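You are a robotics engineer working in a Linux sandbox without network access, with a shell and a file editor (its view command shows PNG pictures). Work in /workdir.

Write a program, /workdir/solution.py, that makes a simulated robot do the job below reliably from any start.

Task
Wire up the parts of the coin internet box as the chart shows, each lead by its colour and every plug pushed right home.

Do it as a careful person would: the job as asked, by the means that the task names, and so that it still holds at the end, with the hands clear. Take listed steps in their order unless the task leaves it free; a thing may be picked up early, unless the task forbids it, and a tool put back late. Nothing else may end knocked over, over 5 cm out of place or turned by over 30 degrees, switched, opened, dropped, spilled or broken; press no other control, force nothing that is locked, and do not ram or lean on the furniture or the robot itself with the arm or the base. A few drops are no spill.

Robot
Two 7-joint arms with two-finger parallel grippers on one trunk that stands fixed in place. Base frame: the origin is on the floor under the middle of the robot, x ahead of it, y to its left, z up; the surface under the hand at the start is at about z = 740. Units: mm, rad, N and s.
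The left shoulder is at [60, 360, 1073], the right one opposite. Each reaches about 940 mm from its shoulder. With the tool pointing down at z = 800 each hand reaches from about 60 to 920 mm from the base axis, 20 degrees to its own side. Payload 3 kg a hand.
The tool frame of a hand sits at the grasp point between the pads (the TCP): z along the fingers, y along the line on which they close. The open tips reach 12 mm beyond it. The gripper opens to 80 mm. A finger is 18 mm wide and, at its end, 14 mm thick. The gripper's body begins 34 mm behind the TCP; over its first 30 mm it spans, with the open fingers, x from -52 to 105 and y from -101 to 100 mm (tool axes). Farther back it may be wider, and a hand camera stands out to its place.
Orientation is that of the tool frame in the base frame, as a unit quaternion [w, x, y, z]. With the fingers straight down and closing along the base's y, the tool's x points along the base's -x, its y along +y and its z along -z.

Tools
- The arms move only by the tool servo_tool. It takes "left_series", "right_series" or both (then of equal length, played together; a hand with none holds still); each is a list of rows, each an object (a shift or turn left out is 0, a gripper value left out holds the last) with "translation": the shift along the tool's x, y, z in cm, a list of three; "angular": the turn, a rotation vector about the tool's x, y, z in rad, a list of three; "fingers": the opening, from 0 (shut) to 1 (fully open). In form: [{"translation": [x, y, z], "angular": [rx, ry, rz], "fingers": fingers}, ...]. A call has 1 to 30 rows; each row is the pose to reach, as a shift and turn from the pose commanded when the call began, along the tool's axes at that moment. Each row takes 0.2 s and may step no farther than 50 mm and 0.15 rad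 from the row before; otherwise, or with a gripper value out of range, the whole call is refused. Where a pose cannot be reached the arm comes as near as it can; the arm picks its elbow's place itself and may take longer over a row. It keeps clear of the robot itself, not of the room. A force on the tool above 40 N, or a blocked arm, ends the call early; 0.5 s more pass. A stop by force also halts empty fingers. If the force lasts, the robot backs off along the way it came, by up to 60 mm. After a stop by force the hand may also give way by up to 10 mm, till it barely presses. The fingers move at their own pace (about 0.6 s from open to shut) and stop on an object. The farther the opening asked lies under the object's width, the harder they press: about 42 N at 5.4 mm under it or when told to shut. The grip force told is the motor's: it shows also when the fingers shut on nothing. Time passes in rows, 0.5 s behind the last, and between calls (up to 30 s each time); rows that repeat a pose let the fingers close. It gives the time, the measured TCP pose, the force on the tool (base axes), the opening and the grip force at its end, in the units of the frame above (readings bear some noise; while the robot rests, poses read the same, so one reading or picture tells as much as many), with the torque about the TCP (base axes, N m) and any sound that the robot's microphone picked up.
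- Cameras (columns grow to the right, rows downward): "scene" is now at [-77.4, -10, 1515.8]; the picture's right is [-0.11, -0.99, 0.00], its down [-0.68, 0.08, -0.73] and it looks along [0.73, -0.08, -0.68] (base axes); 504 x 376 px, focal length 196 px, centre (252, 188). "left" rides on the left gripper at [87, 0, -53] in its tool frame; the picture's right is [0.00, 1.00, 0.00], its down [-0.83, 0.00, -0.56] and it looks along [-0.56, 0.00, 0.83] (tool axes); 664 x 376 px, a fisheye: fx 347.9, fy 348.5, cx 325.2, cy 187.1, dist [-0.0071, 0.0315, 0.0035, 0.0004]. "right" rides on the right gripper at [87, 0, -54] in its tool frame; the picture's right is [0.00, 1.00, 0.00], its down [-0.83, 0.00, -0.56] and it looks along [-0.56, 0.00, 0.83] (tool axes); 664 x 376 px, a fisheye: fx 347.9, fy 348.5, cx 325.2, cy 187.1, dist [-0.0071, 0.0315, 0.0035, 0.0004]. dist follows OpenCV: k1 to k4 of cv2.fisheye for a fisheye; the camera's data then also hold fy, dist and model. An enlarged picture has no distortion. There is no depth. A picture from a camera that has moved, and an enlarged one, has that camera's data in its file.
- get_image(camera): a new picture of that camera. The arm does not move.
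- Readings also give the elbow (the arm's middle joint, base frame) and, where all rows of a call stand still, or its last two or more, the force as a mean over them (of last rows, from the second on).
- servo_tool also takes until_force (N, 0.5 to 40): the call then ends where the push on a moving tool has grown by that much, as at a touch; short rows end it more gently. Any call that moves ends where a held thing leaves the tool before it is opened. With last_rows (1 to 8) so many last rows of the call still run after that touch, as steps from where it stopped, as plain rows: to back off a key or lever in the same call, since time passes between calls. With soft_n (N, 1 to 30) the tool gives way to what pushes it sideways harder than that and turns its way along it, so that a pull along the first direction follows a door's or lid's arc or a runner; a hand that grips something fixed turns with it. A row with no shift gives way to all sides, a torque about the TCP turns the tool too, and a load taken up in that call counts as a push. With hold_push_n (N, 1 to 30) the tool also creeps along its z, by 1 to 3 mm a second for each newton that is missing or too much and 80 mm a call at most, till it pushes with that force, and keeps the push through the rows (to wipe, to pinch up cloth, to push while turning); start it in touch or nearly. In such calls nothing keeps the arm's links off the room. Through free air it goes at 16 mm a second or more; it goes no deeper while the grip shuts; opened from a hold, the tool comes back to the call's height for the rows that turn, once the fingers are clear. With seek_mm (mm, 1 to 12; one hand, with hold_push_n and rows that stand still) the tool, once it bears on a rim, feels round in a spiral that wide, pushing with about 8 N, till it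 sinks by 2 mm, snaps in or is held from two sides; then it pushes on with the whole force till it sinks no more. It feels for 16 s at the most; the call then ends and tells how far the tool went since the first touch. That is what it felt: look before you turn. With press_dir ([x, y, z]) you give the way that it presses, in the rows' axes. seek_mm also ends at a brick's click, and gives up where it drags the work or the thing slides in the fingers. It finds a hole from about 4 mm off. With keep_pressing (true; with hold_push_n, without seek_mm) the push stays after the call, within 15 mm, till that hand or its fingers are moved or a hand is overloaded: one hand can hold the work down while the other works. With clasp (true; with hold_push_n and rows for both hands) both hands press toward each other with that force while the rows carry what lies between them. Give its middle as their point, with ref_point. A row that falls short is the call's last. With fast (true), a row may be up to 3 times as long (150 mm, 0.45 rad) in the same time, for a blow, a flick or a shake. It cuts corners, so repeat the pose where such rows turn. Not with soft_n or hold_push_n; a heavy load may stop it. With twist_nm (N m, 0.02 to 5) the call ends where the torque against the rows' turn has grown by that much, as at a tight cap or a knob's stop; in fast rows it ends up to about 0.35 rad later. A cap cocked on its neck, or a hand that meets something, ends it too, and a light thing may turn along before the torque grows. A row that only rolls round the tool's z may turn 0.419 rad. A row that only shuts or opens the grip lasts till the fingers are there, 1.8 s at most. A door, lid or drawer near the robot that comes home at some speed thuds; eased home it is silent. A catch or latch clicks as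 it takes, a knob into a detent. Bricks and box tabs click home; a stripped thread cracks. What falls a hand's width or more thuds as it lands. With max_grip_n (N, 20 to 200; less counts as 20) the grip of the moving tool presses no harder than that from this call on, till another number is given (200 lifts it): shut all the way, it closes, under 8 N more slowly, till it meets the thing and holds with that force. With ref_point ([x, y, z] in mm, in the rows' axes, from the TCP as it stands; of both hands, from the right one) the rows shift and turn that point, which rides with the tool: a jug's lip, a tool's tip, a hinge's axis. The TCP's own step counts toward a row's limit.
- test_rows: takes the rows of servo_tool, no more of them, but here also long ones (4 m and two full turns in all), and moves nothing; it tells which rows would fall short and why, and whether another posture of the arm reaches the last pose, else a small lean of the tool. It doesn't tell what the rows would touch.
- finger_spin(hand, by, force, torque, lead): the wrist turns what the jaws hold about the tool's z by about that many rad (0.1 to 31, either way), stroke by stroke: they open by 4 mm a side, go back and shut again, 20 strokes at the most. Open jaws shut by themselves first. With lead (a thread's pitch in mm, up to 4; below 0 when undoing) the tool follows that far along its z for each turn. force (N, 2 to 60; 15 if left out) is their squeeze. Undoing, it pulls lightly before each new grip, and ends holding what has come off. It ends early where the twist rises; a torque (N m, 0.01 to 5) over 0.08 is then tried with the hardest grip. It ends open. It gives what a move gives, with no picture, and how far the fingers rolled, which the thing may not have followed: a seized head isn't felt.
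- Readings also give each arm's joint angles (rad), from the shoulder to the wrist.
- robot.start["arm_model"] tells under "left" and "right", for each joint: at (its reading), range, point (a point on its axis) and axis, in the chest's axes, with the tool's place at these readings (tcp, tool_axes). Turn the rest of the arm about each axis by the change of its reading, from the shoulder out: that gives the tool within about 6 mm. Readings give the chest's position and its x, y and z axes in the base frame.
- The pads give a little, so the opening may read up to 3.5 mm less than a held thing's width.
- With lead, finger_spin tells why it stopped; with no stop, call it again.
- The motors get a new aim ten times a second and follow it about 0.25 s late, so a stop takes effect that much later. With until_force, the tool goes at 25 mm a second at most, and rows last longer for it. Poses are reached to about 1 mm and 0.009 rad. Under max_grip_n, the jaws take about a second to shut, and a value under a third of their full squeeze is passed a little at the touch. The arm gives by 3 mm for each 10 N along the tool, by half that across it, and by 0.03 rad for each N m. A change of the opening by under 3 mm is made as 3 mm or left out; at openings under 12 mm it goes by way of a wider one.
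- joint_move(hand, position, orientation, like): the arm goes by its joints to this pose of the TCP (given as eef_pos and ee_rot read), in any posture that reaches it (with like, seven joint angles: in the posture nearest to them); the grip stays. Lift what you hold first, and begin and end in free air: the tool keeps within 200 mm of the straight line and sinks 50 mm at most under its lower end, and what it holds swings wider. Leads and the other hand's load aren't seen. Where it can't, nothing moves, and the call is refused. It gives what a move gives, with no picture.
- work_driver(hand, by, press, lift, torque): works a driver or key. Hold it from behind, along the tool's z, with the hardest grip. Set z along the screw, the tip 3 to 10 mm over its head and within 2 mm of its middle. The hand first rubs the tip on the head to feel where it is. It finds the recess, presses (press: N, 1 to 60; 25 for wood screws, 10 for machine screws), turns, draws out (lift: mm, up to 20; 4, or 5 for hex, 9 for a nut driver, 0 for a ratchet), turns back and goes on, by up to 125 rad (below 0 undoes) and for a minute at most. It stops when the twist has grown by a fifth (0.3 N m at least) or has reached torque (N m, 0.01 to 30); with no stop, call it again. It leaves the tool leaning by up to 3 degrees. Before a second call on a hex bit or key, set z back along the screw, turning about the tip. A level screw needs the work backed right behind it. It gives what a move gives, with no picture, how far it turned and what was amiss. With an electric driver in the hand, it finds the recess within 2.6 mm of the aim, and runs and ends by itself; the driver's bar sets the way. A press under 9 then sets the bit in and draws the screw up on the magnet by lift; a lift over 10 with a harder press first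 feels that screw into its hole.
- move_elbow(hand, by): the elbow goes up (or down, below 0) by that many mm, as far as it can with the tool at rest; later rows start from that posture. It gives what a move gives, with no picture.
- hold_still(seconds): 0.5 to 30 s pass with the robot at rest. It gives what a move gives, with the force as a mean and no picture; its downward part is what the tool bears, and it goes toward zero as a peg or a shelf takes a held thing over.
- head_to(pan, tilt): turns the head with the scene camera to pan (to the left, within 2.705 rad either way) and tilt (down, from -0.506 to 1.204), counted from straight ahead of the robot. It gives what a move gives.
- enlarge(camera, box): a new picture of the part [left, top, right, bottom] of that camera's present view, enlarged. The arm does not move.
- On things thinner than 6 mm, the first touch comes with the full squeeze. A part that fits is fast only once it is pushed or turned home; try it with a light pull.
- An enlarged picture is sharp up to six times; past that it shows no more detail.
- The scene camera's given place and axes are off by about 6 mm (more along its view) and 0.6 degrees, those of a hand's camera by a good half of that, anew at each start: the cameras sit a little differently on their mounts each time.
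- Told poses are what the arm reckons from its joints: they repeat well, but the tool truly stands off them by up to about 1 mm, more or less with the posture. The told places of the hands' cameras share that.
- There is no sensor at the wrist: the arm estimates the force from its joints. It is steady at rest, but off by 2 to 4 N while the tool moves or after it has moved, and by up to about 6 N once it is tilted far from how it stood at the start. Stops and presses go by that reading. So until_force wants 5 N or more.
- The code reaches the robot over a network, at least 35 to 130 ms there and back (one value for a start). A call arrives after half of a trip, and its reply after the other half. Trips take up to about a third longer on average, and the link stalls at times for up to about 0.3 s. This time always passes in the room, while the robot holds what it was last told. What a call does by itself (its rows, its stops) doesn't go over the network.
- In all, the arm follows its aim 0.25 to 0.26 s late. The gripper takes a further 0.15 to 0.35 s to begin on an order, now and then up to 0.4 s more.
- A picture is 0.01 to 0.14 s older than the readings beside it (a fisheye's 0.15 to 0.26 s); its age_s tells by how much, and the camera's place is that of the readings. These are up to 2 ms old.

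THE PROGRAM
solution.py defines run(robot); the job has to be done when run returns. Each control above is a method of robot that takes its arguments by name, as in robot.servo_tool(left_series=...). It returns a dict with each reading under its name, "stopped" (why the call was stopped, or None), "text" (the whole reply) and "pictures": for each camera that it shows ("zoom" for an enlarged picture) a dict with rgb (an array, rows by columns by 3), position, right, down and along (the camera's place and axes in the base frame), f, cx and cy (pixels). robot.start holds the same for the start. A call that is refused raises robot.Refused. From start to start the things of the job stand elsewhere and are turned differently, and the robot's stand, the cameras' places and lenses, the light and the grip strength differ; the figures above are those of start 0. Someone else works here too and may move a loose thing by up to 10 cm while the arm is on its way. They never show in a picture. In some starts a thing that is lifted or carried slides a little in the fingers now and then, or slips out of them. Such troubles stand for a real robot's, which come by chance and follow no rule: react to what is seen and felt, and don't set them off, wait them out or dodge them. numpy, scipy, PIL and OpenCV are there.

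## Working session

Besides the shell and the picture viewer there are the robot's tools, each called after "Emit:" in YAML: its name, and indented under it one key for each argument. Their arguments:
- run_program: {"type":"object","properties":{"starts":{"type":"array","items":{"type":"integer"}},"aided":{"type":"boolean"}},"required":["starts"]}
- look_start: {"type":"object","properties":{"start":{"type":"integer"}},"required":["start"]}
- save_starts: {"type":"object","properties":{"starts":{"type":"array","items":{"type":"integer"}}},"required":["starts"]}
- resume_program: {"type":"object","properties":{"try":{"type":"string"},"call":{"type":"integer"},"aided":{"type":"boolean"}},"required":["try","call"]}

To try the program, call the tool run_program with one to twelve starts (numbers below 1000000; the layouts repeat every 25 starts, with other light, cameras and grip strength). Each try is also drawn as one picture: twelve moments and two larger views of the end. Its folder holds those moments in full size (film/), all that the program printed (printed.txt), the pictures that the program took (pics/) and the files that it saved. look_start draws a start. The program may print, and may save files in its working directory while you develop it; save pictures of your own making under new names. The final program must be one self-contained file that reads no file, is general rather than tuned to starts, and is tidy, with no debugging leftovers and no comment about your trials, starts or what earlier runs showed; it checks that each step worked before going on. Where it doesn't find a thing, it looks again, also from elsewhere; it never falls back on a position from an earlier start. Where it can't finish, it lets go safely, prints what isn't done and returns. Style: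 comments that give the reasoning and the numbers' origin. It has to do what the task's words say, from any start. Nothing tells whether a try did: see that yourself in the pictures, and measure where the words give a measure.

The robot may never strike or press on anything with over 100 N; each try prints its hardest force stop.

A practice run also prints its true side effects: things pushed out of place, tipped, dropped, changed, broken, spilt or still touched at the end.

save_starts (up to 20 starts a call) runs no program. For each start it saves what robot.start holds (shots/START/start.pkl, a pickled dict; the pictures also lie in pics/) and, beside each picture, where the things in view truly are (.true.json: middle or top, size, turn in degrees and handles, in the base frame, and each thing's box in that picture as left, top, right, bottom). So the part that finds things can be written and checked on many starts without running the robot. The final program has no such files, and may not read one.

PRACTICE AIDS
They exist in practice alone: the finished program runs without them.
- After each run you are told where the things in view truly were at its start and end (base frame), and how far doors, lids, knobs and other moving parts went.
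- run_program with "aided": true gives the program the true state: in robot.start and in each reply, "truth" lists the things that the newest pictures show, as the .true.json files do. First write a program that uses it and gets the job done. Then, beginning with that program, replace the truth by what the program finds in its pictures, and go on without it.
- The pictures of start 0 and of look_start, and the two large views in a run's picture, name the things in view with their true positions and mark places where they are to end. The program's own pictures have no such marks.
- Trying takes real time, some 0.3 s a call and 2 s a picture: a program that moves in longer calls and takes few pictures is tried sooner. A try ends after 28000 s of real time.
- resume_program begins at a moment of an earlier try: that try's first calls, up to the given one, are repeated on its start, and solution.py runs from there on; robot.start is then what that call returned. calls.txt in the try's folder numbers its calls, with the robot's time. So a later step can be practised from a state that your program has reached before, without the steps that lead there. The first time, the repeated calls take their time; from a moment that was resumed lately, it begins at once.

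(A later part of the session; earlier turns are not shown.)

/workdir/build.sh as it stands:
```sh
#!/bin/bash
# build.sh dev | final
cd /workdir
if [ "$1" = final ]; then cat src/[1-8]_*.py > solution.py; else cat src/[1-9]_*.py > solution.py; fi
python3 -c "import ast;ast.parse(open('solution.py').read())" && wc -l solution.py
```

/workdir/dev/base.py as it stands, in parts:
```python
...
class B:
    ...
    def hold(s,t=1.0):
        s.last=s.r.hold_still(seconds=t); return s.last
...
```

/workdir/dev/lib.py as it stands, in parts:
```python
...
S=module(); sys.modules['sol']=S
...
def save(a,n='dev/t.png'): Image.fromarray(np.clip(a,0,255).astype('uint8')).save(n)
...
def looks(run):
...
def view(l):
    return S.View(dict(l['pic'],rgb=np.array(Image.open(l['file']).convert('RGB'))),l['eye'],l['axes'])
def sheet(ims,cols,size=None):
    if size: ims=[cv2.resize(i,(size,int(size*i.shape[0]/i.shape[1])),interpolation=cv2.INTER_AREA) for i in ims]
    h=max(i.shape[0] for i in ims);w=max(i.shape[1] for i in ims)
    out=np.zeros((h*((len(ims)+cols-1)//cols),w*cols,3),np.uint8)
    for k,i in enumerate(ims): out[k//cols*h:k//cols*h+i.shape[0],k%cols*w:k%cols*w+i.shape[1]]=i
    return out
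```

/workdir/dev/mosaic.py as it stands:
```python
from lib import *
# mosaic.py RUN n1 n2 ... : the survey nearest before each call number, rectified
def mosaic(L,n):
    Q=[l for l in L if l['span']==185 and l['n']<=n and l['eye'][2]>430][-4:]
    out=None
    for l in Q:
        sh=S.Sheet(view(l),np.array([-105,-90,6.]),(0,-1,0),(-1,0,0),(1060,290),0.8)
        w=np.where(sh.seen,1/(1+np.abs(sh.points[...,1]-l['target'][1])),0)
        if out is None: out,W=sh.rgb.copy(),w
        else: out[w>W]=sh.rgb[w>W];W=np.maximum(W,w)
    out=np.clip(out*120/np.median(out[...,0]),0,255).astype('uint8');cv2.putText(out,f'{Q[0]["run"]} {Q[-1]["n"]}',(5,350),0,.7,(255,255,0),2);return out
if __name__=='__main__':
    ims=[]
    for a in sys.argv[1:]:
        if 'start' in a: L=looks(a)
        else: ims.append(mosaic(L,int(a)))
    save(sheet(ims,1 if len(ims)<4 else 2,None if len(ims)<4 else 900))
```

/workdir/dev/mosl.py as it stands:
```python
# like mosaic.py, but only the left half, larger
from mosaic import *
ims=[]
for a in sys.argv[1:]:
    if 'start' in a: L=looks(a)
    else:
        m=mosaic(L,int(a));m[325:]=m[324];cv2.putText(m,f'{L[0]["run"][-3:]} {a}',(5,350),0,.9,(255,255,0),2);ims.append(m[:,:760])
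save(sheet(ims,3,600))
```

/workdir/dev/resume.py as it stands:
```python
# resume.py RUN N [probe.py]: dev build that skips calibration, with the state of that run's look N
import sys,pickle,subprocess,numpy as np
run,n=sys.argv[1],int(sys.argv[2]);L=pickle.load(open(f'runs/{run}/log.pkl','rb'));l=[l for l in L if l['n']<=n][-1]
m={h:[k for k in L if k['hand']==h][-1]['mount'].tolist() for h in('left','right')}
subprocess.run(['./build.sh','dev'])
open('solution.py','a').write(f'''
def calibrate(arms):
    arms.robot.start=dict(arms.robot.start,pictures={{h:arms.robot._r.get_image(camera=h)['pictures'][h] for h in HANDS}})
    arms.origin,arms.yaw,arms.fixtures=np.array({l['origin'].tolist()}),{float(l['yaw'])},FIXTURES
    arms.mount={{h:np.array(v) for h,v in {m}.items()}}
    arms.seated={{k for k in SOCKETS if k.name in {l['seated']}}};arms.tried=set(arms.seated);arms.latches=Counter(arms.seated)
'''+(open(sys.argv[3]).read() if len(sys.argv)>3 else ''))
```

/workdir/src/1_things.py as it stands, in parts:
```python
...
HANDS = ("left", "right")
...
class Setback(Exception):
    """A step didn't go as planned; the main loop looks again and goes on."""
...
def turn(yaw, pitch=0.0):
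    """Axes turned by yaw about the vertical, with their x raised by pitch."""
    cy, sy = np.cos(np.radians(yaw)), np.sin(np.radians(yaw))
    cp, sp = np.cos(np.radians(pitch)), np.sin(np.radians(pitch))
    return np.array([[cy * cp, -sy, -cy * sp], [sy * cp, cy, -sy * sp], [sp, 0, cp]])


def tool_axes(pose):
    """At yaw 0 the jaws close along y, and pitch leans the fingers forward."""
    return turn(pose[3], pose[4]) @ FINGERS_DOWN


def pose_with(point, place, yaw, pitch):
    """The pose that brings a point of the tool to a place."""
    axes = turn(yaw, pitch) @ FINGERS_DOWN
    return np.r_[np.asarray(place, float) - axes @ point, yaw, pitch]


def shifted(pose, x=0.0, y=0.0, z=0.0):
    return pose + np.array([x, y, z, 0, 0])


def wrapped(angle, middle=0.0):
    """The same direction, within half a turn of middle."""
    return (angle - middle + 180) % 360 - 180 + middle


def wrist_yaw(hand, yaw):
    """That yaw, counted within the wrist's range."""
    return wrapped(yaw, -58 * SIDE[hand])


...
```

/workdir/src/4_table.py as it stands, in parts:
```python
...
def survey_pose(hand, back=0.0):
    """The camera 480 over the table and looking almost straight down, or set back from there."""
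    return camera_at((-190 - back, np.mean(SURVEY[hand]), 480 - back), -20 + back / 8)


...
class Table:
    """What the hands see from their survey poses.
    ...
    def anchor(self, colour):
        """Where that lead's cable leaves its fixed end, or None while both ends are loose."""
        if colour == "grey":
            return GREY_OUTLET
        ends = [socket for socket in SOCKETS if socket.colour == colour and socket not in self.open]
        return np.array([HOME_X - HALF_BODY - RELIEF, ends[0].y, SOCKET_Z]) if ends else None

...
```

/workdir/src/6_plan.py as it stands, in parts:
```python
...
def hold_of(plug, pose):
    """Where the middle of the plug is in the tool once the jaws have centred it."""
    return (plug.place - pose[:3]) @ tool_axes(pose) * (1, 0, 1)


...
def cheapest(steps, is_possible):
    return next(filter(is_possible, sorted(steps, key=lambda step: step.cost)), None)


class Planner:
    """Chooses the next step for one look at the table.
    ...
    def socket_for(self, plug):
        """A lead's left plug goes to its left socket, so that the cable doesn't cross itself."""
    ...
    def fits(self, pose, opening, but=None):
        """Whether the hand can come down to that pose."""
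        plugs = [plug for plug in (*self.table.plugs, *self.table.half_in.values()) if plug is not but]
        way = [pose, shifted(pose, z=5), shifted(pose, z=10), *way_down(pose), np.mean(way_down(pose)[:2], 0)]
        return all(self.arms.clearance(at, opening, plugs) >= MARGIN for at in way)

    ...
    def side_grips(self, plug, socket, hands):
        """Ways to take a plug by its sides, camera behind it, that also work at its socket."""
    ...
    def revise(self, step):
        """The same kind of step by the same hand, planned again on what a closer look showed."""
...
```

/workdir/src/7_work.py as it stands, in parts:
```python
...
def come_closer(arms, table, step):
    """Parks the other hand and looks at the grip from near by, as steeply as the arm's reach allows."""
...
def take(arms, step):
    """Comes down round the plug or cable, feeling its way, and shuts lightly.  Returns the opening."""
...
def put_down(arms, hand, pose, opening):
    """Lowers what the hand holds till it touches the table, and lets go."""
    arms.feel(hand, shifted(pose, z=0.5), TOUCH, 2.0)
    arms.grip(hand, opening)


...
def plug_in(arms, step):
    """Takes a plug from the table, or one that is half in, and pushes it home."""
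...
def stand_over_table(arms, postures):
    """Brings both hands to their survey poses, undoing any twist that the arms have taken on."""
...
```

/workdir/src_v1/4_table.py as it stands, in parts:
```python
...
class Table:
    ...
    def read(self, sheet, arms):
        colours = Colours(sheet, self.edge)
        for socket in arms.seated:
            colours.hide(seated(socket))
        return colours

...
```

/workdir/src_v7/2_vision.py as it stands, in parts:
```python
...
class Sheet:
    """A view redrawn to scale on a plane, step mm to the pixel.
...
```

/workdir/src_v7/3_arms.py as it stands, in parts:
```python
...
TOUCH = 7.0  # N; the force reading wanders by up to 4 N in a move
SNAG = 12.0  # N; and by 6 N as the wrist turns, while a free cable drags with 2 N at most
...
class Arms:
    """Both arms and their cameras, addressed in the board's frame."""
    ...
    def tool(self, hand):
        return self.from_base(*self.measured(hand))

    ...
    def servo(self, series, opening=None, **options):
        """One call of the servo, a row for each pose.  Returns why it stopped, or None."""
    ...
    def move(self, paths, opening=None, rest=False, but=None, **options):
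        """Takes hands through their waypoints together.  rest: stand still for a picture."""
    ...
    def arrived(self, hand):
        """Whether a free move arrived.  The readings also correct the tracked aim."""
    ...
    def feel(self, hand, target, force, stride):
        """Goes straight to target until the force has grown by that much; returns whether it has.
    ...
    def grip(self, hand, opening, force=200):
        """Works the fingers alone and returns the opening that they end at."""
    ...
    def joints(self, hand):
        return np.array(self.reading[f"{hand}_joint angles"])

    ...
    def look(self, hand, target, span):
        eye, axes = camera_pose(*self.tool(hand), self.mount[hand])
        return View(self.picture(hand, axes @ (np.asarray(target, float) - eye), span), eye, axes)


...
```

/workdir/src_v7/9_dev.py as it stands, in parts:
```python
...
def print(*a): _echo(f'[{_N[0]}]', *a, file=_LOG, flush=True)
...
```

```bash
cd /workdir; cat src/4_table.py
```

```text
# -------------------------------------------------------- looking at the table

MAP_CORNER = np.array([-700.0, -290.0])  # y and x of the first cell of the 1 mm cable maps
MAP_SHAPE = (300, 1200)
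# Four overlapping pictures cover all that the leads can reach beside the board.
SURVEY = {"left": (310, 37), "right": (-237, -510)}
BY_CABLE = ("tug", "haul")  # the steps that take a cable rather than a plug
STRIDE = 6.0  # between the points of a traced cable


def survey_pose(hand, back=0.0):
    """The camera 480 over the table and looking almost straight down, or set back from there."""
    return camera_at((-190 - back, np.mean(SURVEY[hand]), 480 - back), -20 + back / 8)


def table_sheet(view, middle, size):
    """Drawn on the level of a lying plug's axis."""
    return Sheet(view, np.array([middle[0], middle[1], 6.0]), (0, 1, 0), (1, 0, 0), size, 0.5)


def overlook(arms):
    return [table_sheet(arms.look(hand, (-125, y, 6), 185), (-135, y), (364, 300))
            for hand in HANDS for y in SURVEY[hand]]


def find_table_edge(sheet):
    """The x at which the wood gives way to the grey floor."""
    x = sheet.points[:, 0, 0]
    red, _, blue = np.log(np.median(sheet.rgb, 1) + 8).T
    warmth = red - blue
    floor = (warmth < np.median(warmth[(x > -130) & (x < -30)]) - 0.2) & (x < -130)
    floor = np.convolve(floor, np.ones(30), "full")[:len(x)] == 30  # 15 mm of it, more than any cable
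    return x[floor].max() if floor.any() else x[0]


def cells(points):
    """Indices into a cable map."""
    index = np.round(np.asarray(points)[..., 1::-1] - MAP_CORNER).astype(int)
    return np.clip(index[..., 1], 0, MAP_SHAPE[0] - 1), np.clip(index[..., 0], 0, MAP_SHAPE[1] - 1)


def distances_to(mask):
    return cv2.distanceTransform((~mask).astype(np.uint8), cv2.DIST_L2, 3)


class Table:
    """What the hands see from their survey poses.

    plugs lie loose, half_in stand in a socket without being right home, and the
    open sockets are empty.  cables holds a map for each tint.
    """

    def __init__(self, arms, edge=None):
        self.arms = arms
        sheets = overlook(arms)
        self.edge = np.median([find_table_edge(sheet) for sheet in sheets]) if edge is None else edge
        layers = [Colours(sheet, self.edge) for sheet in sheets]
        self.eyes = [sheet.eye for sheet in sheets]
        self.half_in = self.check_sockets(layers)
        self.open = [socket for socket in SOCKETS if socket not in arms.seated and socket not in self.half_in]
        found = [plug for colours in layers for plug in self.candidates(colours)]
        self.plugs = sort_out(found, self.open)
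        if len(self.plugs) < len(self.open):  # look again, from another side
            arms.move({hand: [survey_pose(hand, back=110)] for hand in HANDS}, rest=True)
            for sheet in overlook(arms):
                found += self.candidates(Colours(sheet, self.edge))
            self.plugs = sort_out(found, self.open)
        self.lying_on = functools.cache(self.lying_on)
        self.cables = {name: np.zeros(MAP_SHAPE, bool) for name in layers[0].share}
        self.map_cables(layers)

    def check_sockets(self, layers):
        """Strikes off plugs that have been pulled loose; returns those that are still half in."""
        arms, half_in, all_latched = self.arms, {}, len(self.arms.seated) == len(SOCKETS)
        for socket in filter(arms.tried.__contains__, SOCKETS):
            gap = find_in_socket(min(layers, key=lambda c: abs(c.sheet.points[..., 1].mean() - socket.y)), socket)
            # From this far a gap is good to 1.5 mm, and a latch holds up to 2 mm out.  If
            # a plug still seems to stand out after it has latched thrice, the latch is right.
            if gap is None or (gap > 3 and arms.latches[socket] < 3):
                arms.seated.discard(socket)
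            # At the very end, a latched plug that its cable has drawn out a little counts too.
            if gap is not None and (socket not in arms.seated or (all_latched and gap > 1.5)):
                half_in[socket] = seated(socket, max(gap, 0))
        return half_in

    def without_plugged(self, colours):
        for plug in [*map(seated, self.arms.seated), *self.half_in.values()]:
            colours.hide(plug)
        return colours

    def candidates(self, colours):
        """The likely plugs in one sheet, but for those that their cables wouldn't reach.

        What shows beyond the table's edge is a plug that hangs, or only a patch of the room.
        """
        plugs = [plug for plug in find_plugs(self.without_plugged(colours), self.open) if plug.place[0] > self.edge + 8]
        return [plug for plug in plugs if self.anchor(plug.colour) is None
                or np.linalg.norm(plug.place - self.anchor(plug.colour)) < CABLE_LENGTH[plug.colour] + 45]

    def map_cables(self, layers):
        for colours in layers:
            for plug in self.plugs:
                colours.hide(plug)
            for name, share in colours.share.items():
                # A cable is 8 pixels wide; the fringes of other colours are thinner.
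                cable = cv2.morphologyEx((share > 0.5).astype(np.uint8), cv2.MORPH_OPEN, np.ones((4, 4))) > 0
                self.cables[name][cells(colours.sheet.points[cable])] = True
        self.gaps = {name: distances_to(cable) for name, cable in self.cables.items()}
        self.room = np.min(list(self.gaps.values()), 0)  # from every cell to the nearest cable

    def look_closer(self, hand, spot, plug):
        """Maps the cables round spot anew, and measures the plug again if it lies there."""
        sheet = table_sheet(self.arms.look(hand, spot, 75), spot, (140, 140))
        colours = self.without_plugged(Colours(sheet, self.edge))
        if plug.match and np.linalg.norm((plug.place - spot)[:2]) < 40:
            again = fit_plug(colours, plug.colour, plug.kind, plug.place, [plug.heading])
            if again.match < 0.7 * plug.match or np.linalg.norm(again.place - plug.place) > 18:
                raise Setback(f"the {plug.colour} plug is no longer where it was")
            plug.place, plug.heading, plug.covered = again.place, again.heading, again.covered
        for cable in self.cables.values():
            cable[cells(sheet.points[sheet.seen])] = False
        self.map_cables([colours])

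    def anchor(self, colour):
        """Where that lead's cable leaves its fixed end, or None while both ends are loose."""
        if colour == "grey":
            return GREY_OUTLET
        ends = [socket for socket in SOCKETS if socket.colour == colour and socket not in self.open]
        return np.array([HOME_X - HALF_BODY - RELIEF, ends[0].y, SOCKET_Z]) if ends else None

    def trace(self, colour, start, heading):
        """Points along a cable, from start till it ends, leaves the table or is lost."""
        own = np.exp(-self.gaps[tint(colour)] / 2)
        worth = np.maximum(own, 0.45 * (self.room < 1))  # it may run on under another cable
        path, bends = [np.array(start[:2], float)], np.arange(-45, 46, 5)
        while len(path) * STRIDE < CABLE_LENGTH[colour] and path[-1][0] > self.edge + 3:
            ways = np.array([turn(heading + bend)[:2, 0] for bend in bends])
            ahead = path[-1] + ways[:, None] * np.arange(2, 18, 2)[:, None]
            scores = worth[cells(ahead)].mean(1) - (bends / 100) ** 2
            if scores.max() < 0.25 and len(path) > 2:  # the start may be hidden by its own plug
                break
            heading += bends[scores.argmax()]
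            path.append(path[-1] + STRIDE * ways[scores.argmax()])
        while len(path) > 1 and own[cells(path[-1])] < 0.3:
            path.pop()

    def cable_of(self, plug):
        return self.trace(plug.colour, plug.place - turn(plug.heading)[:, 0] * (HALF_BODY + RELIEF), plug.heading + 180)

    def nearest_on_cable(self, colour, place):
        """The middle of that lead's cable near place, or None if it is more than 12 away."""
        points = MAP_CORNER[::-1] + np.argwhere(self.cables[tint(colour)])
        distances = np.linalg.norm(points - place, axis=1)
        if not (distances < 12).any():
            return None
        return points[np.linalg.norm(points - points[distances.argmin()], axis=1) < 1.5 * CABLE].mean(0)

    def lying_on(self, plug):
        """The colours of the cables that run over that plug's cable."""
        path = self.cable_of(plug)
        along = cells(np.linspace(path[:-1], path[1:], 5))
        hidden = self.gaps[tint(plug.colour)][along] > 1.5
        return {colour for colour in CABLE_LENGTH if (self.cables[tint(colour)][along] & hidden).any()}

    def winds(self, plug, *corners):
        """The cost of carrying a plug over a cable that its own runs under, on a way through those corners.

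        That winds the two together, and the twist leaves the lead's other plug lying askew.
        """
        way = cells(np.concatenate([np.linspace(*np.broadcast_arrays(a, b), 90) for a, b in zip(corners, corners[1:])]))
        return 7.0 * sum((self.gaps[name][way] < 2).any(0) for name in set(map(tint, self.lying_on(plug))))

    def cable_to_missing(self, colour):
        """The cable that leads to an end that can't be seen, traced from the lead's other end."""
        others, anchor = [plug for plug in self.plugs if plug.colour == colour], self.anchor(colour)
        if others:
            return self.cable_of(others[0])
        if anchor is None:
            return np.empty((0, 2))
        eye = min(self.eyes, key=lambda eye: abs(eye[1] - anchor[1]))
        start = anchor - (8, 0, 0)
        return self.trace(colour, eye + (start - eye) * (eye[2] - 6) / (eye[2] - start[2]), 180)

    def clutter(self, pose, opening):
        """How much of the hand's underside would come down on cables.

        A cable on the table is 4 high, and 8 where it crosses another.
        """
        points = hand_points(pose, opening)
        points = points[points[:, 2] < 9]
        over = points[self.room[cells(points)] < 2.5, 2]
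        return min(0.03 * (9 - over).sum(), 2.0) + 3.0 * (over < 4.2).any()

    def closed(self):
        """The colours of the leads that are in at both ends."""
        return set(CABLE_LENGTH) - {socket.colour for socket in self.open}

    def overhang(self, pose, opening):
        """The cost of coming down on, or in between, cables that hang in the air from their sockets."""
        points = hand_points(pose, opening)
        low = points[(points[:, 2] < SOCKET_Z) & (points[:, 0] > -90), 1]
        lands = any((np.abs(low - socket.y) < 4).any() for socket in SOCKETS if socket not in self.open)
        return 9.0 * lands + 6.0 * any(in_loop(colour, pose) for colour in self.closed())

    def hurdles(self, start, goals):
        """The cost of hanging cables that a hand would meet, low over the table, on its way to each goal."""
        lines = [loop_of(colour) for colour in self.closed() - {"yellow"}]
        lines += [np.array([(0, socket.y), (-105, socket.y)]) for socket in SOCKETS if socket not in self.open]
        return 6.0 * (sum(crosses(start, goals, line) for line in lines) > 0)

    def caught(self, step):
        """The cost of other cables that lie between the jaws.

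        The pads pass over one that lies flat, but would pinch and kink one that is raised:
        one that hangs from a socket near by, or runs over the plug or the start of its cable.
        """
        plug = step.plug
        neck = cells(plug.place - np.outer(np.arange(20, 51, 2), turn(plug.heading)[:, 0]))
        low = step.pose[:3] + tool_axes(step.pose) @ (PAD_EDGE * (np.sign(step.pose[4]), 1, 1))
        grid = np.stack(np.meshgrid(np.arange(-11, 12, 2), np.linspace(-0.5, 0.5, 21) * (step.opening + 4), 0), -1)
        area = cells(grid.reshape(-1, 3) @ turn(step.pose[3]).T + step.pose[:3])
        # The maps leave out what lies on a plug.  A cable across it covers 0.14, and the fringe of one beside it 0.05.
        cost = 12.0 * (plug.covered > 0.1 and step.action not in BY_CABLE)
        for name, gaps in self.gaps.items():
            foreign = name != tint(plug.colour)
            if gaps[area].min() < 1 and (foreign or step.action == "plug in"):
                hangs = any(tint(socket.colour) == name and np.hypot(low[0], low[1] - socket.y) < 185
                            for socket in SOCKETS if socket not in self.open)
                on_neck = foreign and step.action not in BY_CABLE and gaps[neck].min() < 5.5
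                cost += 12.0 if hangs or plug.covered > 0.04 else 8.0 if on_neck else 4.0 if low[2] < 4.2 else 0.5
        return cost
```

```bash
cd /workdir; cat > dev/p_side.py <<'E'
def _survey(arms, colour='blue'):
    table = Table(arms, -220.); planner = Planner(table, [])
    return table, planner, [p for p in table.plugs if p.colour == colour][0]
def _side(arms, hand):
    table, planner, plug = _survey(arms)
    step = planner.plug_in(plug, [hand]); come_closer(arms, table, step); step = planner.revise(step)
    take(arms, step); w = arms.grip(hand, 0); print('WIDTH', w)
    return table, step, w
def _taut(arms, table, step, direction, force, spare, pitch=None, turnby=None):
    hand, plug = step.hand, step.plug
    pose = arms.pose(hand); anchor = table.anchor('blue'); hold = (plug.place - pose[:3]) @ tool_axes(pose)
    if step.action == 'plug in': hold[1] = 0
    way = turn(direction)[:, 0]; yaw = pose[3] + (wrapped(direction - plug.heading) if turnby is None else turnby)
    at = lambda d, z: pose_with(hold, np.r_[(anchor + d * way)[:2], z], yaw, pose[4] if pitch is None else pitch)
    arms.move({hand: [shifted(pose, z=15), shifted(pose, z=30), at(240, 40), at(280, 40)]}, until_force=SNAG)
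    arms.feel(hand, at(340, 40), force, 2.0); d = np.linalg.norm((arms.tool(hand)[0] + arms.tool(hand)[1] @ hold - anchor)[:2]); print('taut at', d)
    arms.reading = arms.robot.hold_still(seconds=2)
    arms.move({hand: [at(d - spare, 40), at(d - spare, 16)]})
    put_down(arms, hand, at(d - spare, 7.5), step.opening)
def wire_up(arms):
    arms.move({hand: [survey_pose(hand)] for hand in HANDS}, rest=True)
    postures = {hand: arms.joints(hand) for hand in HANDS}
    for force, direction in ((12, 115), (20, 115)):
        table, step, w = _side(arms, 'left')
        if w > 13.4: arms.grip('left', 30); break
        try: _taut(arms, table, step, direction, force, 6, turnby=min(wrapped(direction - step.plug.heading), 108 - step.pose[3]))
        except Setback as e: print('Setback', e); arms.grip('left', 30)
        stand_over_table(arms, postures)
    else:
        _side(arms, 'left'); arms.grip('left', 30)
E
python3 dev/resume.py 023_start237 460 dev/p_side.py; grep -n "CABLE_LENGTH =" -B1 -A2 src/*.py
```

```text
2057 solution.py
src/1_things.py-61-HOME_X = -HALF_BODY - 0.3  # middle of a plug's body that sits flush with the face
src/1_things.py:62:CABLE_LENGTH = {"grey": 290, "blue": 290, "yellow": 550, "white": 270, "red": 270}
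src/1_things.py-63-LOOP_DEPTH = {"grey": 80, "blue": 142, "yellow": 195, "white": 145, "red": 140}  # with both ends in
src/1_things.py-64-GREY_OUTLET = np.array([0.0, 285.0, 24.0])
```

Emit:
resume_program:
  try: "023_start237"
  call: 460

```text
start 237: the program ran to its end; ended at 1172 s after 58 calls; force stops 0; side effects: none; picture: runs/029_start237/film.png
truly, at the start (base frame, mm): blue lead middle [663.0, 41.0, 743.0]; blue plug middle [660.0, 208.0, 746.0], turned 1.0 degrees; blue plug middle [666.0, -126.0, 746.0], turned -179.0 degrees; yellow lead middle [605.0, -188.0, 742.0]; yellow plug middle [595.0, 109.0, 746.0], turned 2.0 degrees; yellow plug middle [615.0, -485.0, 746.0], turned -178.0 degrees; white lead middle [700.0, -263.0, 743.0]; white plug middle [699.0, -107.0, 746.0], turned 0.0 degrees; white plug middle [702.0, -418.0, 746.0], turned -180.0 degrees; red lead middle [677.0, -386.0, 743.0]; red plug middle [688.0, -231.0, 746.0], turned -5.0 degrees; red plug middle [666.0, -541.0, 746.0], turned 175.0 degrees; grey lead middle [740.0, 120.0, 746.0]; grey plug middle [739.0, -41.0, 746.0], turned -176.0 degrees
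truly, at the end (base frame, mm): blue lead middle [701.0, 239.0, 758.0]; blue plug middle [777.0, 116.0, 783.0], turned -92.0 degrees; blue plug middle [629.0, 379.0, 749.0], turned 25.0 degrees; yellow lead middle [657.0, -290.0, 756.0]; yellow plug middle [777.0, -91.0, 783.0], turned -90.0 degrees; yellow plug middle [777.0, -480.0, 783.0], turned -91.0 degrees; white lead middle [693.0, -198.0, 769.0]; white plug middle [776.0, -143.0, 783.0], turned -90.0 degrees; white plug middle [775.0, -247.0, 783.0], turned -90.0 degrees; red lead middle [694.0, -368.0, 771.0]; red plug middle [776.0, -303.0, 783.0], turned -90.0 degrees; red plug middle [776.0, -420.0, 783.0], turned -90.0 degrees; grey lead middle [733.0, 125.0, 755.0]; grey plug middle [778.0, 13.0, 783.0], turned -90.0 degrees
```

```bash
cd /workdir; grep -E "WIDTH|taut|Setback|TABLE|until_force': (12|20).0.*asked|hold_|Error" runs/029_start237/log.txt | cut -c1-150; cat > dev/close.py <<'E'
# close.py RUN : all close looks (span 75) of a run, rectified
from lib import *
L=looks(sys.argv[1]);ims=[]
for l in L:
    if l['span']==75:
        sh=S.Sheet(view(l),l['target'],(0,-1,0),(-1,0,0),(150,150),0.4);o=np.clip(sh.rgb*120/np.median(sh.rgb[...,0]),0,255).astype('uint8').copy()
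        cv2.putText(o,str(l['n']),(5,25),0,.8,(255,255,0),2);ims.append(o)
save(sheet(ims[-10:],5,None))
E
python3 dev/close.py 029_start237
```

```text
[5] TABLE b(-152,-8|64|0.9)  | b180:1.55 g78:-0.5 y-26:-0.5 w-78:-0.5 w-182:0.050000000000000044 r-238:0.050000000000000044 r-355:-0.19999999999999996
[13] WIDTH 12.1
[15] taut at 321.322882886455
[16]    . hold_ l 0 {'seconds': 2} [-172.3, 467.7, 53.7] F [3.6, -4.5, -2.5] o 12.1   t 1082.9 J [0.7, 0.8, 1.5]
[26] TABLE b(-165,439|120|1.0)  | b180:1.0 g78:-1.0 y-26:-1.0 w-78:-1.0 w-182:0.050000000000000044 r-238:0.050000000000000044 r-355:-0.199999999999999
[34] WIDTH 12.1
[36] taut at 322.3014534931376
[37]    . hold_ l 0 {'seconds': 2} [-173.5, 468.7, 52.7] F [7.4, -9.2, -1.9] o 12.1   t 1133.5 J [0.8, 0.8, 1.4]
[47] TABLE b(-164,442|122|0.9)  | b180:1.0 g78:-1.5 y-26:-1.5 w-78:-1.0 w-182:0.050000000000000044 r-238:0.050000000000000044 r-355:-0.199999999999999
[55] WIDTH 12.1
```

View /workdir/dev/t.png

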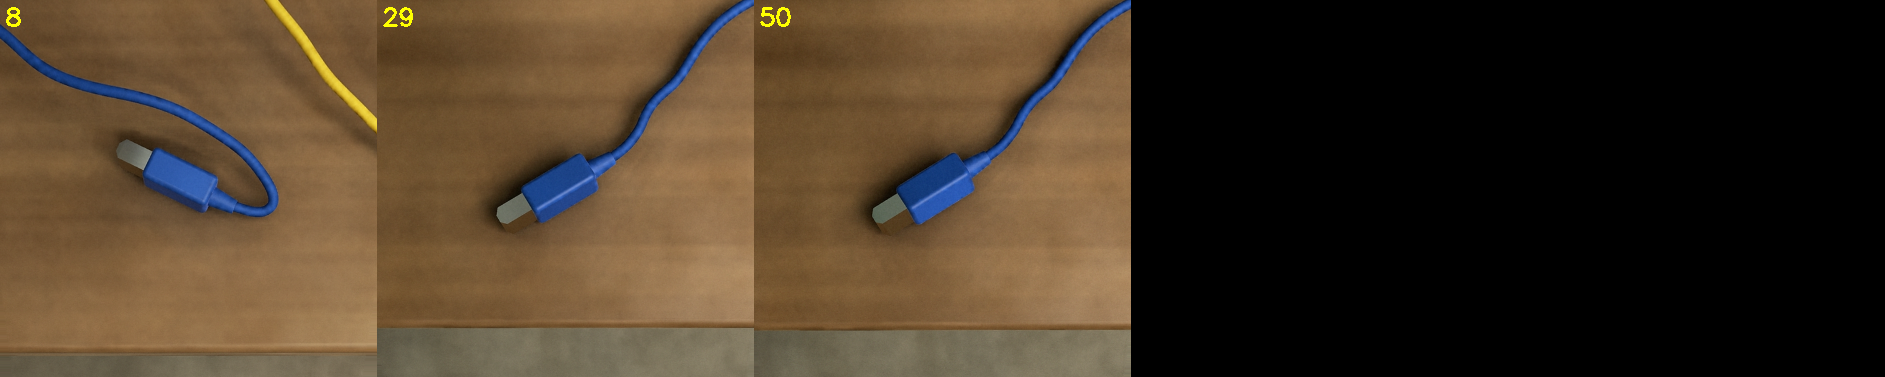

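```bash
cd /workdir; python3 - <<'E'
s=open('dev/p_side.py').read()
s=s[:s.index('def wire_up')]+'''
def _put(arms, step, place, heading):
    hand, plug, pose = step.hand, step.plug, arms.pose(step.hand)
    hold = hold_of(plug, pose); yaw = pose[3] + heading - wrist_yaw(hand, plug.heading)
    at = lambda z: pose_with(hold, np.r_[place, z], yaw, pose[4])
    arms.move({hand: [shifted(pose, z=15), shifted(pose, z=40), at(47), at(16)]}, until_force=SNAG)
    put_down(arms, hand, at(7.5), step.opening)
def wire_up(arms):
    arms.move({hand: [survey_pose(hand)] for hand in HANDS}, rest=True)
    postures = {hand: arms.joints(hand) for hand in HANDS}
    table, step, w = _side(arms, 'left')
    _taut(arms, table, step, 115, 8, 15, turnby=min(wrapped(115 - step.plug.heading), 108 - step.pose[3]))
    for hand, place, heading in (('left', (-130, 330), 20), ('left', (-140, 30), -60), ('left', (-120, -70), -100), ('left', (-140, 100), 0), ('left', (-140, 100), 0)):
        stand_over_table(arms, postures)
        table, planner, plug = _survey(arms)
        step = cheapest(map(planner.priced, planner.side_grips(plug, planner.socket_for(plug), [hand])), lambda s: planner.fits(s.pose, s.opening))
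        come_closer(arms, table, step); step = planner.revise(step)
        take(arms, step); print('WIDTH', arms.grip(hand, 0))
        try: _put(arms, step, place, heading)
        except Setback as e: print('Setback', e); arms.grip(hand, 30)
'''
open('dev/p_side2.py','w').write(s)
E
python3 dev/resume.py 023_start237 460 dev/p_side2.py
```

```text
2057 solution.py
```

Emit:
resume_program:
  try: "023_start237"
  call: 460

```text
start 237: the program ran to its end; ended at 1144 s after 51 calls; force stops 0; side effects: none; picture: runs/030_start237/film.png
truly, at the start (base frame, mm): blue lead middle [663.0, 41.0, 743.0]; blue plug middle [660.0, 208.0, 746.0], turned 1.0 degrees; blue plug middle [666.0, -126.0, 746.0], turned -179.0 degrees; yellow lead middle [605.0, -188.0, 742.0]; yellow plug middle [595.0, 109.0, 746.0], turned 2.0 degrees; yellow plug middle [615.0, -485.0, 746.0], turned -178.0 degrees; white lead middle [700.0, -263.0, 743.0]; white plug middle [699.0, -107.0, 746.0], turned 0.0 degrees; white plug middle [702.0, -418.0, 746.0], turned -180.0 degrees; red lead middle [677.0, -386.0, 743.0]; red plug middle [688.0, -231.0, 746.0], turned -5.0 degrees; red plug middle [666.0, -541.0, 746.0], turned 175.0 degrees; grey lead middle [740.0, 120.0, 746.0]; grey plug middle [739.0, -41.0, 746.0], turned -176.0 degrees
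truly, at the end (base frame, mm): blue lead middle [642.0, 185.0, 754.0]; blue plug middle [777.0, 115.0, 783.0], turned -90.0 degrees; blue plug middle [564.0, 225.0, 677.0], turned 122.0 degrees; yellow lead middle [657.0, -290.0, 756.0]; yellow plug middle [777.0, -91.0, 783.0], turned -90.0 degrees; yellow plug middle [777.0, -480.0, 783.0], turned -91.0 degrees; white lead middle [693.0, -198.0, 769.0]; white plug middle [776.0, -143.0, 783.0], turned -90.0 degrees; white plug middle [775.0, -247.0, 783.0], turned -90.0 degrees; red lead middle [694.0, -368.0, 771.0]; red plug middle [776.0, -303.0, 783.0], turned -90.0 degrees; red plug middle [776.0, -420.0, 783.0], turned -90.0 degrees; grey lead middle [732.0, 125.0, 757.0]; grey plug middle [778.0, 13.0, 783.0], turned -90.0 degrees
CRASH n _survey
    return table, planner, [p for p in table.plugs if p.colour == colour][0]
                           ~~~~~~~~~~~~~~~~~~~~~~~~~~~~~~~~~~~~~~~~~~~~~~^^^
IndexError: list index out of range
```

```bash
cd /workdir; grep -E "WIDTH|taut|Setback|TABLE" runs/030_start237/log.txt | cut -c1-70; sed -n '/^\[3[3-9]\]/p' runs/030_start237/log.txt | cut -c1-150;  python3 dev/mosl.py 030_start237 26 46
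```

```text
[5] TABLE b(-152,-10|64|0.9)  | b180:1.5 g78:-0.5 y-26:-0.5 w-78:-0.5 
[13] WIDTH 12.1
[15] taut at 319.31321754303684
[26] TABLE b(-161,439|115|1.1)  | b180:1.0 g78:-0.5 y-26:-0.5 w-78:-1.
[34] WIDTH 12.1
[49] TABLE  MISSING | b180:1.55 g78:0.0 y-26:-1.5 w-78:0.0 w-182:-0.19
[33]    . servo l 1 {'max_grip_n': 20} [-158.9, 434.3, 17.1] F [0.8, 1.4, -1.7] o 12.4   t 1115.0 J [0.8, 0.8, 1.5]
[34]    . servo l 1 {'max_grip_n': 200} [-158.9, 434.4, 17.1] F [0.7, 1.4, -1.7] o 12.1   t 1116.3 J [0.8, 0.8, 1.5]
[34] WIDTH 12.1
[35]    . servo l 18 {'until_force': 12.0} [-134.3, 329.8, 27.1] F [-0.2, 3.2, 1.1] o 12.1   t 1124.3 J [0.7, -0.1, -0.2]
[36]    . servo l 5 {'until_force': 7.0} [-134.3, 330.3, 19.1] F [-0.5, 1.9, 0.8] o 12.1   t 1125.9 J [0.7, -0.1, -0.2]
[37]    . servo l 1 {'max_grip_n': 200} [-134.3, 330.3, 19.2] F [-0.5, 2.0, 0.9] o 37.2   t 1127.1 J [0.7, -0.1, -0.2]
[38]    . servo l 4 {'until_force': 12.0} [-143.9, 330.4, 79.8] F [-1.3, 3.1, -0.8] o 37.2   t 1130.2 J [0.7, -0.0, -0.2]
[39]    . servo l 4 {'until_force': 12.0} [-154.5, 329.2, 214.9] F [1.7, 1.5, 0.5] o 80.0   t 1136.3 J [0.4, 0.2, 0.1]
```

View /workdir/dev/t.png

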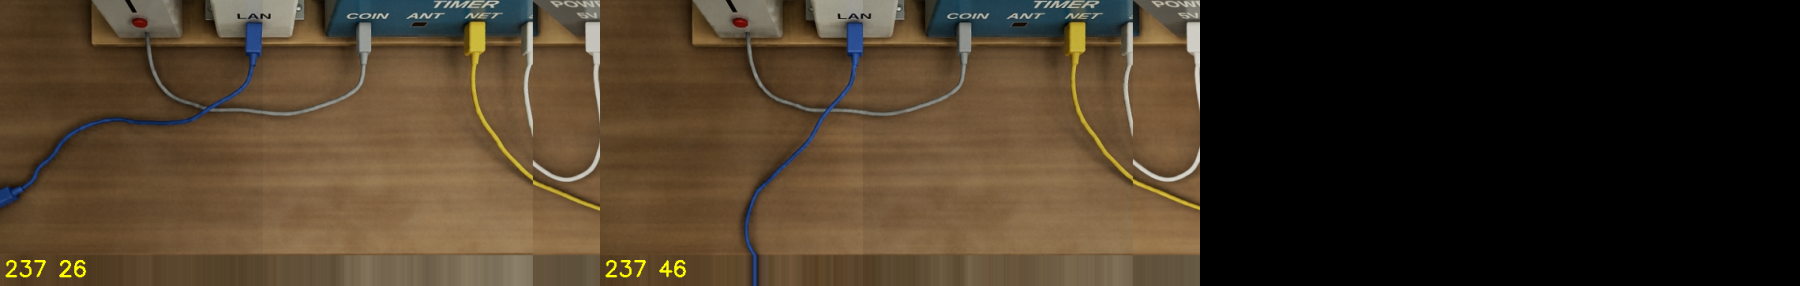

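```bash
cd /workdir; python3 - <<'E'
s=open('dev/p_side.py').read()
s=s[:s.index('def wire_up')]+'''
_tb0 = Arms.to_base
Arms.to_base = lambda s, p: (s.origin + turn(s.yaw) @ p[0], turn(s.yaw) @ p[1]) if isinstance(p, tuple) else _tb0(s, p)
def _wag(arms, table, step, direction, roll, cycles, amp):
    hand, plug, pose = step.hand, step.plug, arms.pose(step.hand)
    hold = hold_of(plug, pose); anchor = table.anchor('blue'); way = turn(direction)[:, 0]; yaw = wrist_yaw(hand, direction)
    at = lambda d, z: pose_with(hold, np.r_[(anchor + d * way)[:2], z], yaw, pose[4])
    arms.move({hand: [shifted(pose, z=15), shifted(pose, z=60), at(220, 100), at(260, 140)]}, until_force=SNAG)
    arms.feel(hand, at(320, 140), 6, 2.0); d = np.linalg.norm((arms.tool(hand)[0] + arms.tool(hand)[1] @ hold - anchor)[:2]); print('taut at', d)
    top = at(d - 14, 140); arms.move({hand: [top]})
    A = tool_axes(top); neck = top[:3] + A @ hold - 24 * way
    def st(r, w):
        R = Rotation.from_rotvec(np.radians(r) * way).as_matrix() @ turn(w)
        return (neck + R @ (top[:3] - neck), R @ A)
    def go(ps):
        for i in range(0, len(ps), 30):
            s = arms.servo({hand: ps[i:i + 30]}, until_force=16)
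            if s: raise Setback(s)
    go([st(r, 0) for r in np.linspace(0, roll, 16)[1:]])
    arms.look('right', neck, 120)
    ws = [0] + [amp, -amp] * cycles + [0]
    ps = [st(roll, w) for a, b in zip(ws, ws[1:]) for w in np.linspace(a, b, int(abs(b - a) / 8) + 2)[1:]]
    go(ps[:9]); arms.look('right', neck, 120); go(ps[9:])
    go([st(r, 0) for r in np.linspace(roll, 0, 16)[1:]])
    arms.move({hand: [at(d - 14, 60)]}); arms.feel(hand, at(340, 50), 6, 2.0)
    arms.move({hand: [at(295, 40), at(295, 16)]}); put_down(arms, hand, at(295, 7.5), step.opening)
def wire_up(arms):
    arms.move({hand: [survey_pose(hand)] for hand in HANDS}, rest=True)
    postures = {hand: arms.joints(hand) for hand in HANDS}
    table, step, w = _side(arms, 'left')
    _taut(arms, table, step, 115, 8, 15, turnby=min(wrapped(115 - step.plug.heading), 108 - step.pose[3]))
    stand_over_table(arms, postures)
    table, step, w = _side(arms, 'left')
    _taut(arms, table, step, -115, 8, 20, turnby=-115 - wrist_yaw('left', step.plug.heading + 0) - (360 if False else 0) if step.plug.heading < 120 else -115 - step.plug.heading)
    for i in range(3):
        stand_over_table(arms, postures)
        table, step, w = _side(arms, 'left')
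        if w > 13.4 or i == 2: break
        try: _wag(arms, table, step, -115, ROLL, 4, 65)
        except Setback as e: print('Setback', e); break
    arms.grip('left', 30)
ROLL = 90
'''
open('dev/p_wag.py','w').write(s)
import numpy as np
from scipy.spatial.transform import Rotation as R
way=np.array([np.cos(np.radians(-115)),np.sin(np.radians(-115)),0]);print(R.from_rotvec(np.radians(90)*way).apply([0,0,1]))
E
python3 dev/resume.py 023_start237 460 dev/p_wag.py
```

```text
[-0.90630779  0.42261826  0.        ]
2057 solution.py
```

```bash
cd /workdir; python3 - <<'E'
s=open('dev/p_wag.py').read()
a=s.index("    stand_over_table(arms, postures)\n    table, step, w = _side(arms, 'left')\n    _taut(arms, table, step, -115");b=s.index("    for i in range(3):")
s=s[:a]+s[b:]
s=s.replace("_wag(arms, table, step, -115, ROLL","_wag(arms, table, step, 113, ROLL").replace("ROLL = 90","ROLL = -90").replace("yaw = wrist_yaw(hand, direction)","yaw = 110")
open('dev/p_wag.py','w').write(s)
E
python3 dev/resume.py 023_start237 460 dev/p_wag.py
```

```text
2057 solution.py
```

Emit:
resume_program:
  try: "023_start237"
  call: 460

```text
start 237: the program ran to its end; ended at 1158 s after 51 calls; force stops 0; side effects: none; picture: runs/031_start237/film.png
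truly, at the start (base frame, mm): blue lead middle [663.0, 41.0, 743.0]; blue plug middle [660.0, 208.0, 746.0], turned 1.0 degrees; blue plug middle [666.0, -126.0, 746.0], turned -179.0 degrees; yellow lead middle [605.0, -188.0, 742.0]; yellow plug middle [595.0, 109.0, 746.0], turned 2.0 degrees; yellow plug middle [615.0, -485.0, 746.0], turned -178.0 degrees; white lead middle [700.0, -263.0, 743.0]; white plug middle [699.0, -107.0, 746.0], turned 0.0 degrees; white plug middle [702.0, -418.0, 746.0], turned -180.0 degrees; red lead middle [677.0, -386.0, 743.0]; red plug middle [688.0, -231.0, 746.0], turned -5.0 degrees; red plug middle [666.0, -541.0, 746.0], turned 175.0 degrees; grey lead middle [740.0, 120.0, 746.0]; grey plug middle [739.0, -41.0, 746.0], turned -176.0 degrees
truly, at the end (base frame, mm): blue lead middle [730.0, 239.0, 762.0]; blue plug middle [777.0, 116.0, 783.0], turned -92.0 degrees; blue plug middle [699.0, 390.0, 751.0], turned 28.0 degrees; yellow lead middle [657.0, -290.0, 756.0]; yellow plug middle [777.0, -91.0, 783.0], turned -90.0 degrees; yellow plug middle [777.0, -480.0, 783.0], turned -91.0 degrees; white lead middle [693.0, -198.0, 769.0]; white plug middle [776.0, -143.0, 783.0], turned -90.0 degrees; white plug middle [775.0, -247.0, 783.0], turned -90.0 degrees; red lead middle [694.0, -368.0, 771.0]; red plug middle [776.0, -303.0, 783.0], turned -90.0 degrees; red plug middle [776.0, -420.0, 783.0], turned -90.0 degrees; grey lead middle [733.0, 125.0, 755.0]; grey plug middle [778.0, 13.0, 783.0], turned -90.0 degrees
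```

```bash
cd /workdir; sed -n '/^\[3[3-9]\]/,$p' runs/031_start237/log.txt | cut -c1-210; ls runs/031_start237/pics | tail -12 | tr '\n' ' '
```

```text
[33]    . servo l 1 {'max_grip_n': 20} [-161.8, 432.5, 17.6] F [0.8, 1.3, -1.4] o 12.4   t 1115.6 J [0.8, 0.8, 1.4]
[34]    . servo l 1 {'max_grip_n': 200} [-161.8, 432.5, 17.6] F [0.8, 1.3, -1.3] o 12.1   t 1117.0 J [0.8, 0.8, 1.4]
[34] WIDTH 12.1
[35]    . servo l 9 {'until_force': 12.0} [-138.5, 415.5, 150.7] F [0.2, -0.9, -1.7] o 12.1   t 1125.4 J [0.7, 1.1, 1.6]
[36]    . servo l 30 {'until_force': 6} [-154.7, 453.7, 150.4] F [2.0, -3.8, -3.4] o 12.1  row 25 (left hand): F asked t 1131.1 J [0.7, 1.1, 1.5]
[36] taut at 301.4137693908277
[37]    . servo l 1  [-150.1, 443.6, 151.7] F [0.9, 1.0, -0.5] o 12.1   t 1131.9 J [0.7, 1.1, 1.6]
[38]    text: clock: 1135.0 left_eef_pos: [631.1, 373.7, 884.7] left_ee_rot: [-0.568, 0.726, -0.359, 0.147] left_contact_force: [0.3, -0.5, -2.7] left_ft_torque: [0.15, 0.05, 0.25] left_opening: 12.1 left_gripp
[38]    . servo l 15 {'until_force': 16} [-159.2, 439.1, 144.7] F [0.3, -0.5, -2.7] o 12.1   t 1135.0 J [1.3, 0.2, 2.1]
[40]    text: clock: 1136.1 left_eef_pos: [629.5, 374.8, 881.6] left_ee_rot: [-0.522, 0.773, -0.31, 0.184] left_contact_force: [2.5, -0.9, -1.2] left_ft_torque: [0.17, 0.21, 0.42] left_opening: 12.1 left_grippe
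[40]    . servo l 9 {'until_force': 16} [-160.8, 440.2, 141.6] F [2.5, -0.9, -1.2] o 12.1   t 1136.1 J [1.4, 0.2, 2.1]
[42]    text: clock: 1138.4 left_eef_pos: [635.5, 375.3, 897.8] left_ee_rot: [0.668, -0.52, 0.532, -0.038] left_contact_force: [1.3, -0.4, -1.1] left_ft_torque: [0.19, 0.14, 0.23] left_opening: 12.1 left_grippe
[42]    . servo l 30 {'until_force': 16} [-154.8, 440.7, 157.8] F [1.3, -0.4, -1.1] o 12.1   t 1138.4 J [0.7, -0.2, 2.1]
[43]    text: clock: 1141.9 left_eef_pos: [642.2, 364.5, 906.8] left_ee_rot: [0.709, -0.252, 0.652, 0.09] left_contact_force: [0.8, -2.3, -0.2] left_ft_torque: [-0.14, 0.28, 0.5] left_opening: 12.1 left_gripper
[43]    . servo l 30 {'until_force': 16} [-148.1, 429.9, 166.8] F [0.8, -2.3, -0.2] o 12.1   t 1141.9 J [0.9, -0.6, 1.3]
[44]    text: clock: 1145.9 left_eef_pos: [643.0, 363.1, 907.5] left_ee_rot: [0.709, -0.246, 0.654, 0.098] left_contact_force: [0.5, -0.1, 0.2] left_ft_torque: [0.02, 0.33, 0.19] left_opening: 12.1 left_gripper
[44]    . servo l 30 {'until_force': 16} [-147.3, 428.5, 167.5] F [0.5, -0.1, 0.2] o 12.1   t 1145.9 J [0.9, -0.6, 1.3]
[45]    text: clock: 1151.6 left_eef_pos: [643.2, 361.0, 906.8] left_ee_rot: [0.709, -0.237, 0.656, 0.105] left_contact_force: [1.1, -1.2, -0.7] left_ft_torque: [0.05, 0.19, 0.45] left_opening: 12.1 left_grippe
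[45]    . servo l 30 {'until_force': 16} [-147.1, 426.4, 166.8] F [1.1, -1.2, -0.7] o 12.1   t 1151.6 J [0.9, -0.6, 1.3]
[46]    . servo l 8 {'until_force': 16} [-157.3, 437.5, 155.5] F [0.7, -1.8, 0.0] o 12.1   t 1153.8 J [1.9, -0.5, 0.8]
[47]    text: clock: 1155.5 left_eef_pos: [634.4, 372.6, 897.9] left_ee_rot: [-0.487, 0.7, -0.52, -0.045] left_contact_force: [0.0, 3.0, -3.3] left_ft_torque: [0.1, 0.02, -0.06] left_opening: 12.1 left_gripper_
[47]    . servo l 15 {'until_force': 16} [-155.9, 438.0, 157.9] F [0.0, 3.0, -3.3] o 12.1   t 1155.5 J [2.8, -0.6, -0.5]
[48]    . servo l 2  [-108.2, 468.2, 101.6] F [1.1, 0.3, -0.4] o 12.1   t 1156.6 J [2.8, -0.6, -0.5]
[48] Setback an arm fell short
[49]    . servo l 1 {'max_grip_n': 200} [-108.4, 467.9, 101.3] F [1.5, 1.3, -0.4] o 30.1   t 1157.8 J [2.8, -0.6, -0.5]
[49] Not plugged in: TIMER ANT
[49] real 224
541_zoom.json 541_zoom.png 542_zoom.json 542_zoom.png 543_zoom.json 543_zoom.png 546_zoom.json 546_zoom.png 556_zoom.json 556_zoom.png 558_zoom.json 558_zoom.png 
```

```bash
cd /workdir; python3 - <<'E'
s=open('dev/p_side.py').read()
s=s[:s.index('def wire_up')]+'''
def _bend(arms, table, step, direction, yaw, pitch, z, down):
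    hand, plug, pose = step.hand, step.plug, arms.pose(step.hand)
    hold = hold_of(plug, pose); anchor = table.anchor('blue'); way = turn(direction)[:, 0]
    neck = hold - 24 * (turn(pose[3])[:, 0] @ tool_axes(pose))
    at = lambda d, z, p=pose[4]: pose_with(neck, np.r_[(anchor + d * way)[:2], z], yaw, p)
    d = np.sqrt(285 ** 2 - (z - 43) ** 2)
    arms.move({hand: [shifted(pose, z=15), shifted(pose, z=40), at(d - 30, z), at(d - 30, z, pitch)]}, until_force=SNAG)
    arms.feel(hand, at(d + 30, z, pitch), 7, 2.0); arms.arrived(hand); print('taut', d, np.linalg.norm((arms.tool(hand)[0] + arms.tool(hand)[1] @ neck - anchor)[:2]))
    arms.look('right', arms.tool(hand)[0], 100)
    arms.move({hand: [at(d - 40, z, pitch), at(250, 50, down)]})
    arms.feel(hand, at(250, 7.5 + 36 * np.sin(np.radians(pose[4] - down)), down), TOUCH, 2.0)
    arms.grip(hand, step.opening + 10)
def wire_up(arms):
    arms.move({hand: [survey_pose(hand)] for hand in HANDS}, rest=True)
    postures = {hand: arms.joints(hand) for hand in HANDS}
    table, step, w = _side(arms, 'left')
    _taut(arms, table, step, 115, 8, 15, turnby=min(wrapped(115 - step.plug.heading), 108 - step.pose[3]))
    for i in range(3):
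        stand_over_table(arms, postures)
        table, step, w = _side(arms, 'left')
        if w > 13.4 and w < 15 or i == 2: break
        try: _bend(arms, table, step, 112, 108, -45 - 10 * i, 170, 15)
        except Setback as e: print('Setback', e); break
    arms.grip('left', 30)
'''
open('dev/p_bend.py','w').write(s)
E
python3 dev/resume.py 023_start237 460 dev/p_bend.py
```

```text
2057 solution.py
```

Emit:
resume_program:
  try: "023_start237"
  call: 460

```text
start 237: the program ran to its end; ended at 1176 s after 58 calls; force stops 0; side effects: none; picture: runs/032_start237/film.png
truly, at the start (base frame, mm): blue lead middle [663.0, 41.0, 743.0]; blue plug middle [660.0, 208.0, 746.0], turned 1.0 degrees; blue plug middle [666.0, -126.0, 746.0], turned -179.0 degrees; yellow lead middle [605.0, -188.0, 742.0]; yellow plug middle [595.0, 109.0, 746.0], turned 2.0 degrees; yellow plug middle [615.0, -485.0, 746.0], turned -178.0 degrees; white lead middle [700.0, -263.0, 743.0]; white plug middle [699.0, -107.0, 746.0], turned 0.0 degrees; white plug middle [702.0, -418.0, 746.0], turned -180.0 degrees; red lead middle [677.0, -386.0, 743.0]; red plug middle [688.0, -231.0, 746.0], turned -5.0 degrees; red plug middle [666.0, -541.0, 746.0], turned 175.0 degrees; grey lead middle [740.0, 120.0, 746.0]; grey plug middle [739.0, -41.0, 746.0], turned -176.0 degrees
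truly, at the end (base frame, mm): blue lead middle [717.0, 242.0, 764.0]; blue plug middle [777.0, 116.0, 783.0], turned -92.0 degrees; blue plug middle [662.0, 376.0, 750.0], turned 79.0 degrees; yellow lead middle [657.0, -290.0, 756.0]; yellow plug middle [777.0, -91.0, 783.0], turned -90.0 degrees; yellow plug middle [777.0, -480.0, 783.0], turned -91.0 degrees; white lead middle [693.0, -198.0, 769.0]; white plug middle [776.0, -143.0, 783.0], turned -90.0 degrees; white plug middle [775.0, -247.0, 783.0], turned -90.0 degrees; red lead middle [694.0, -368.0, 771.0]; red plug middle [776.0, -303.0, 783.0], turned -90.0 degrees; red plug middle [776.0, -420.0, 783.0], turned -90.0 degrees; grey lead middle [732.0, 125.0, 757.0]; grey plug middle [778.0, 13.0, 783.0], turned -90.0 degrees
```

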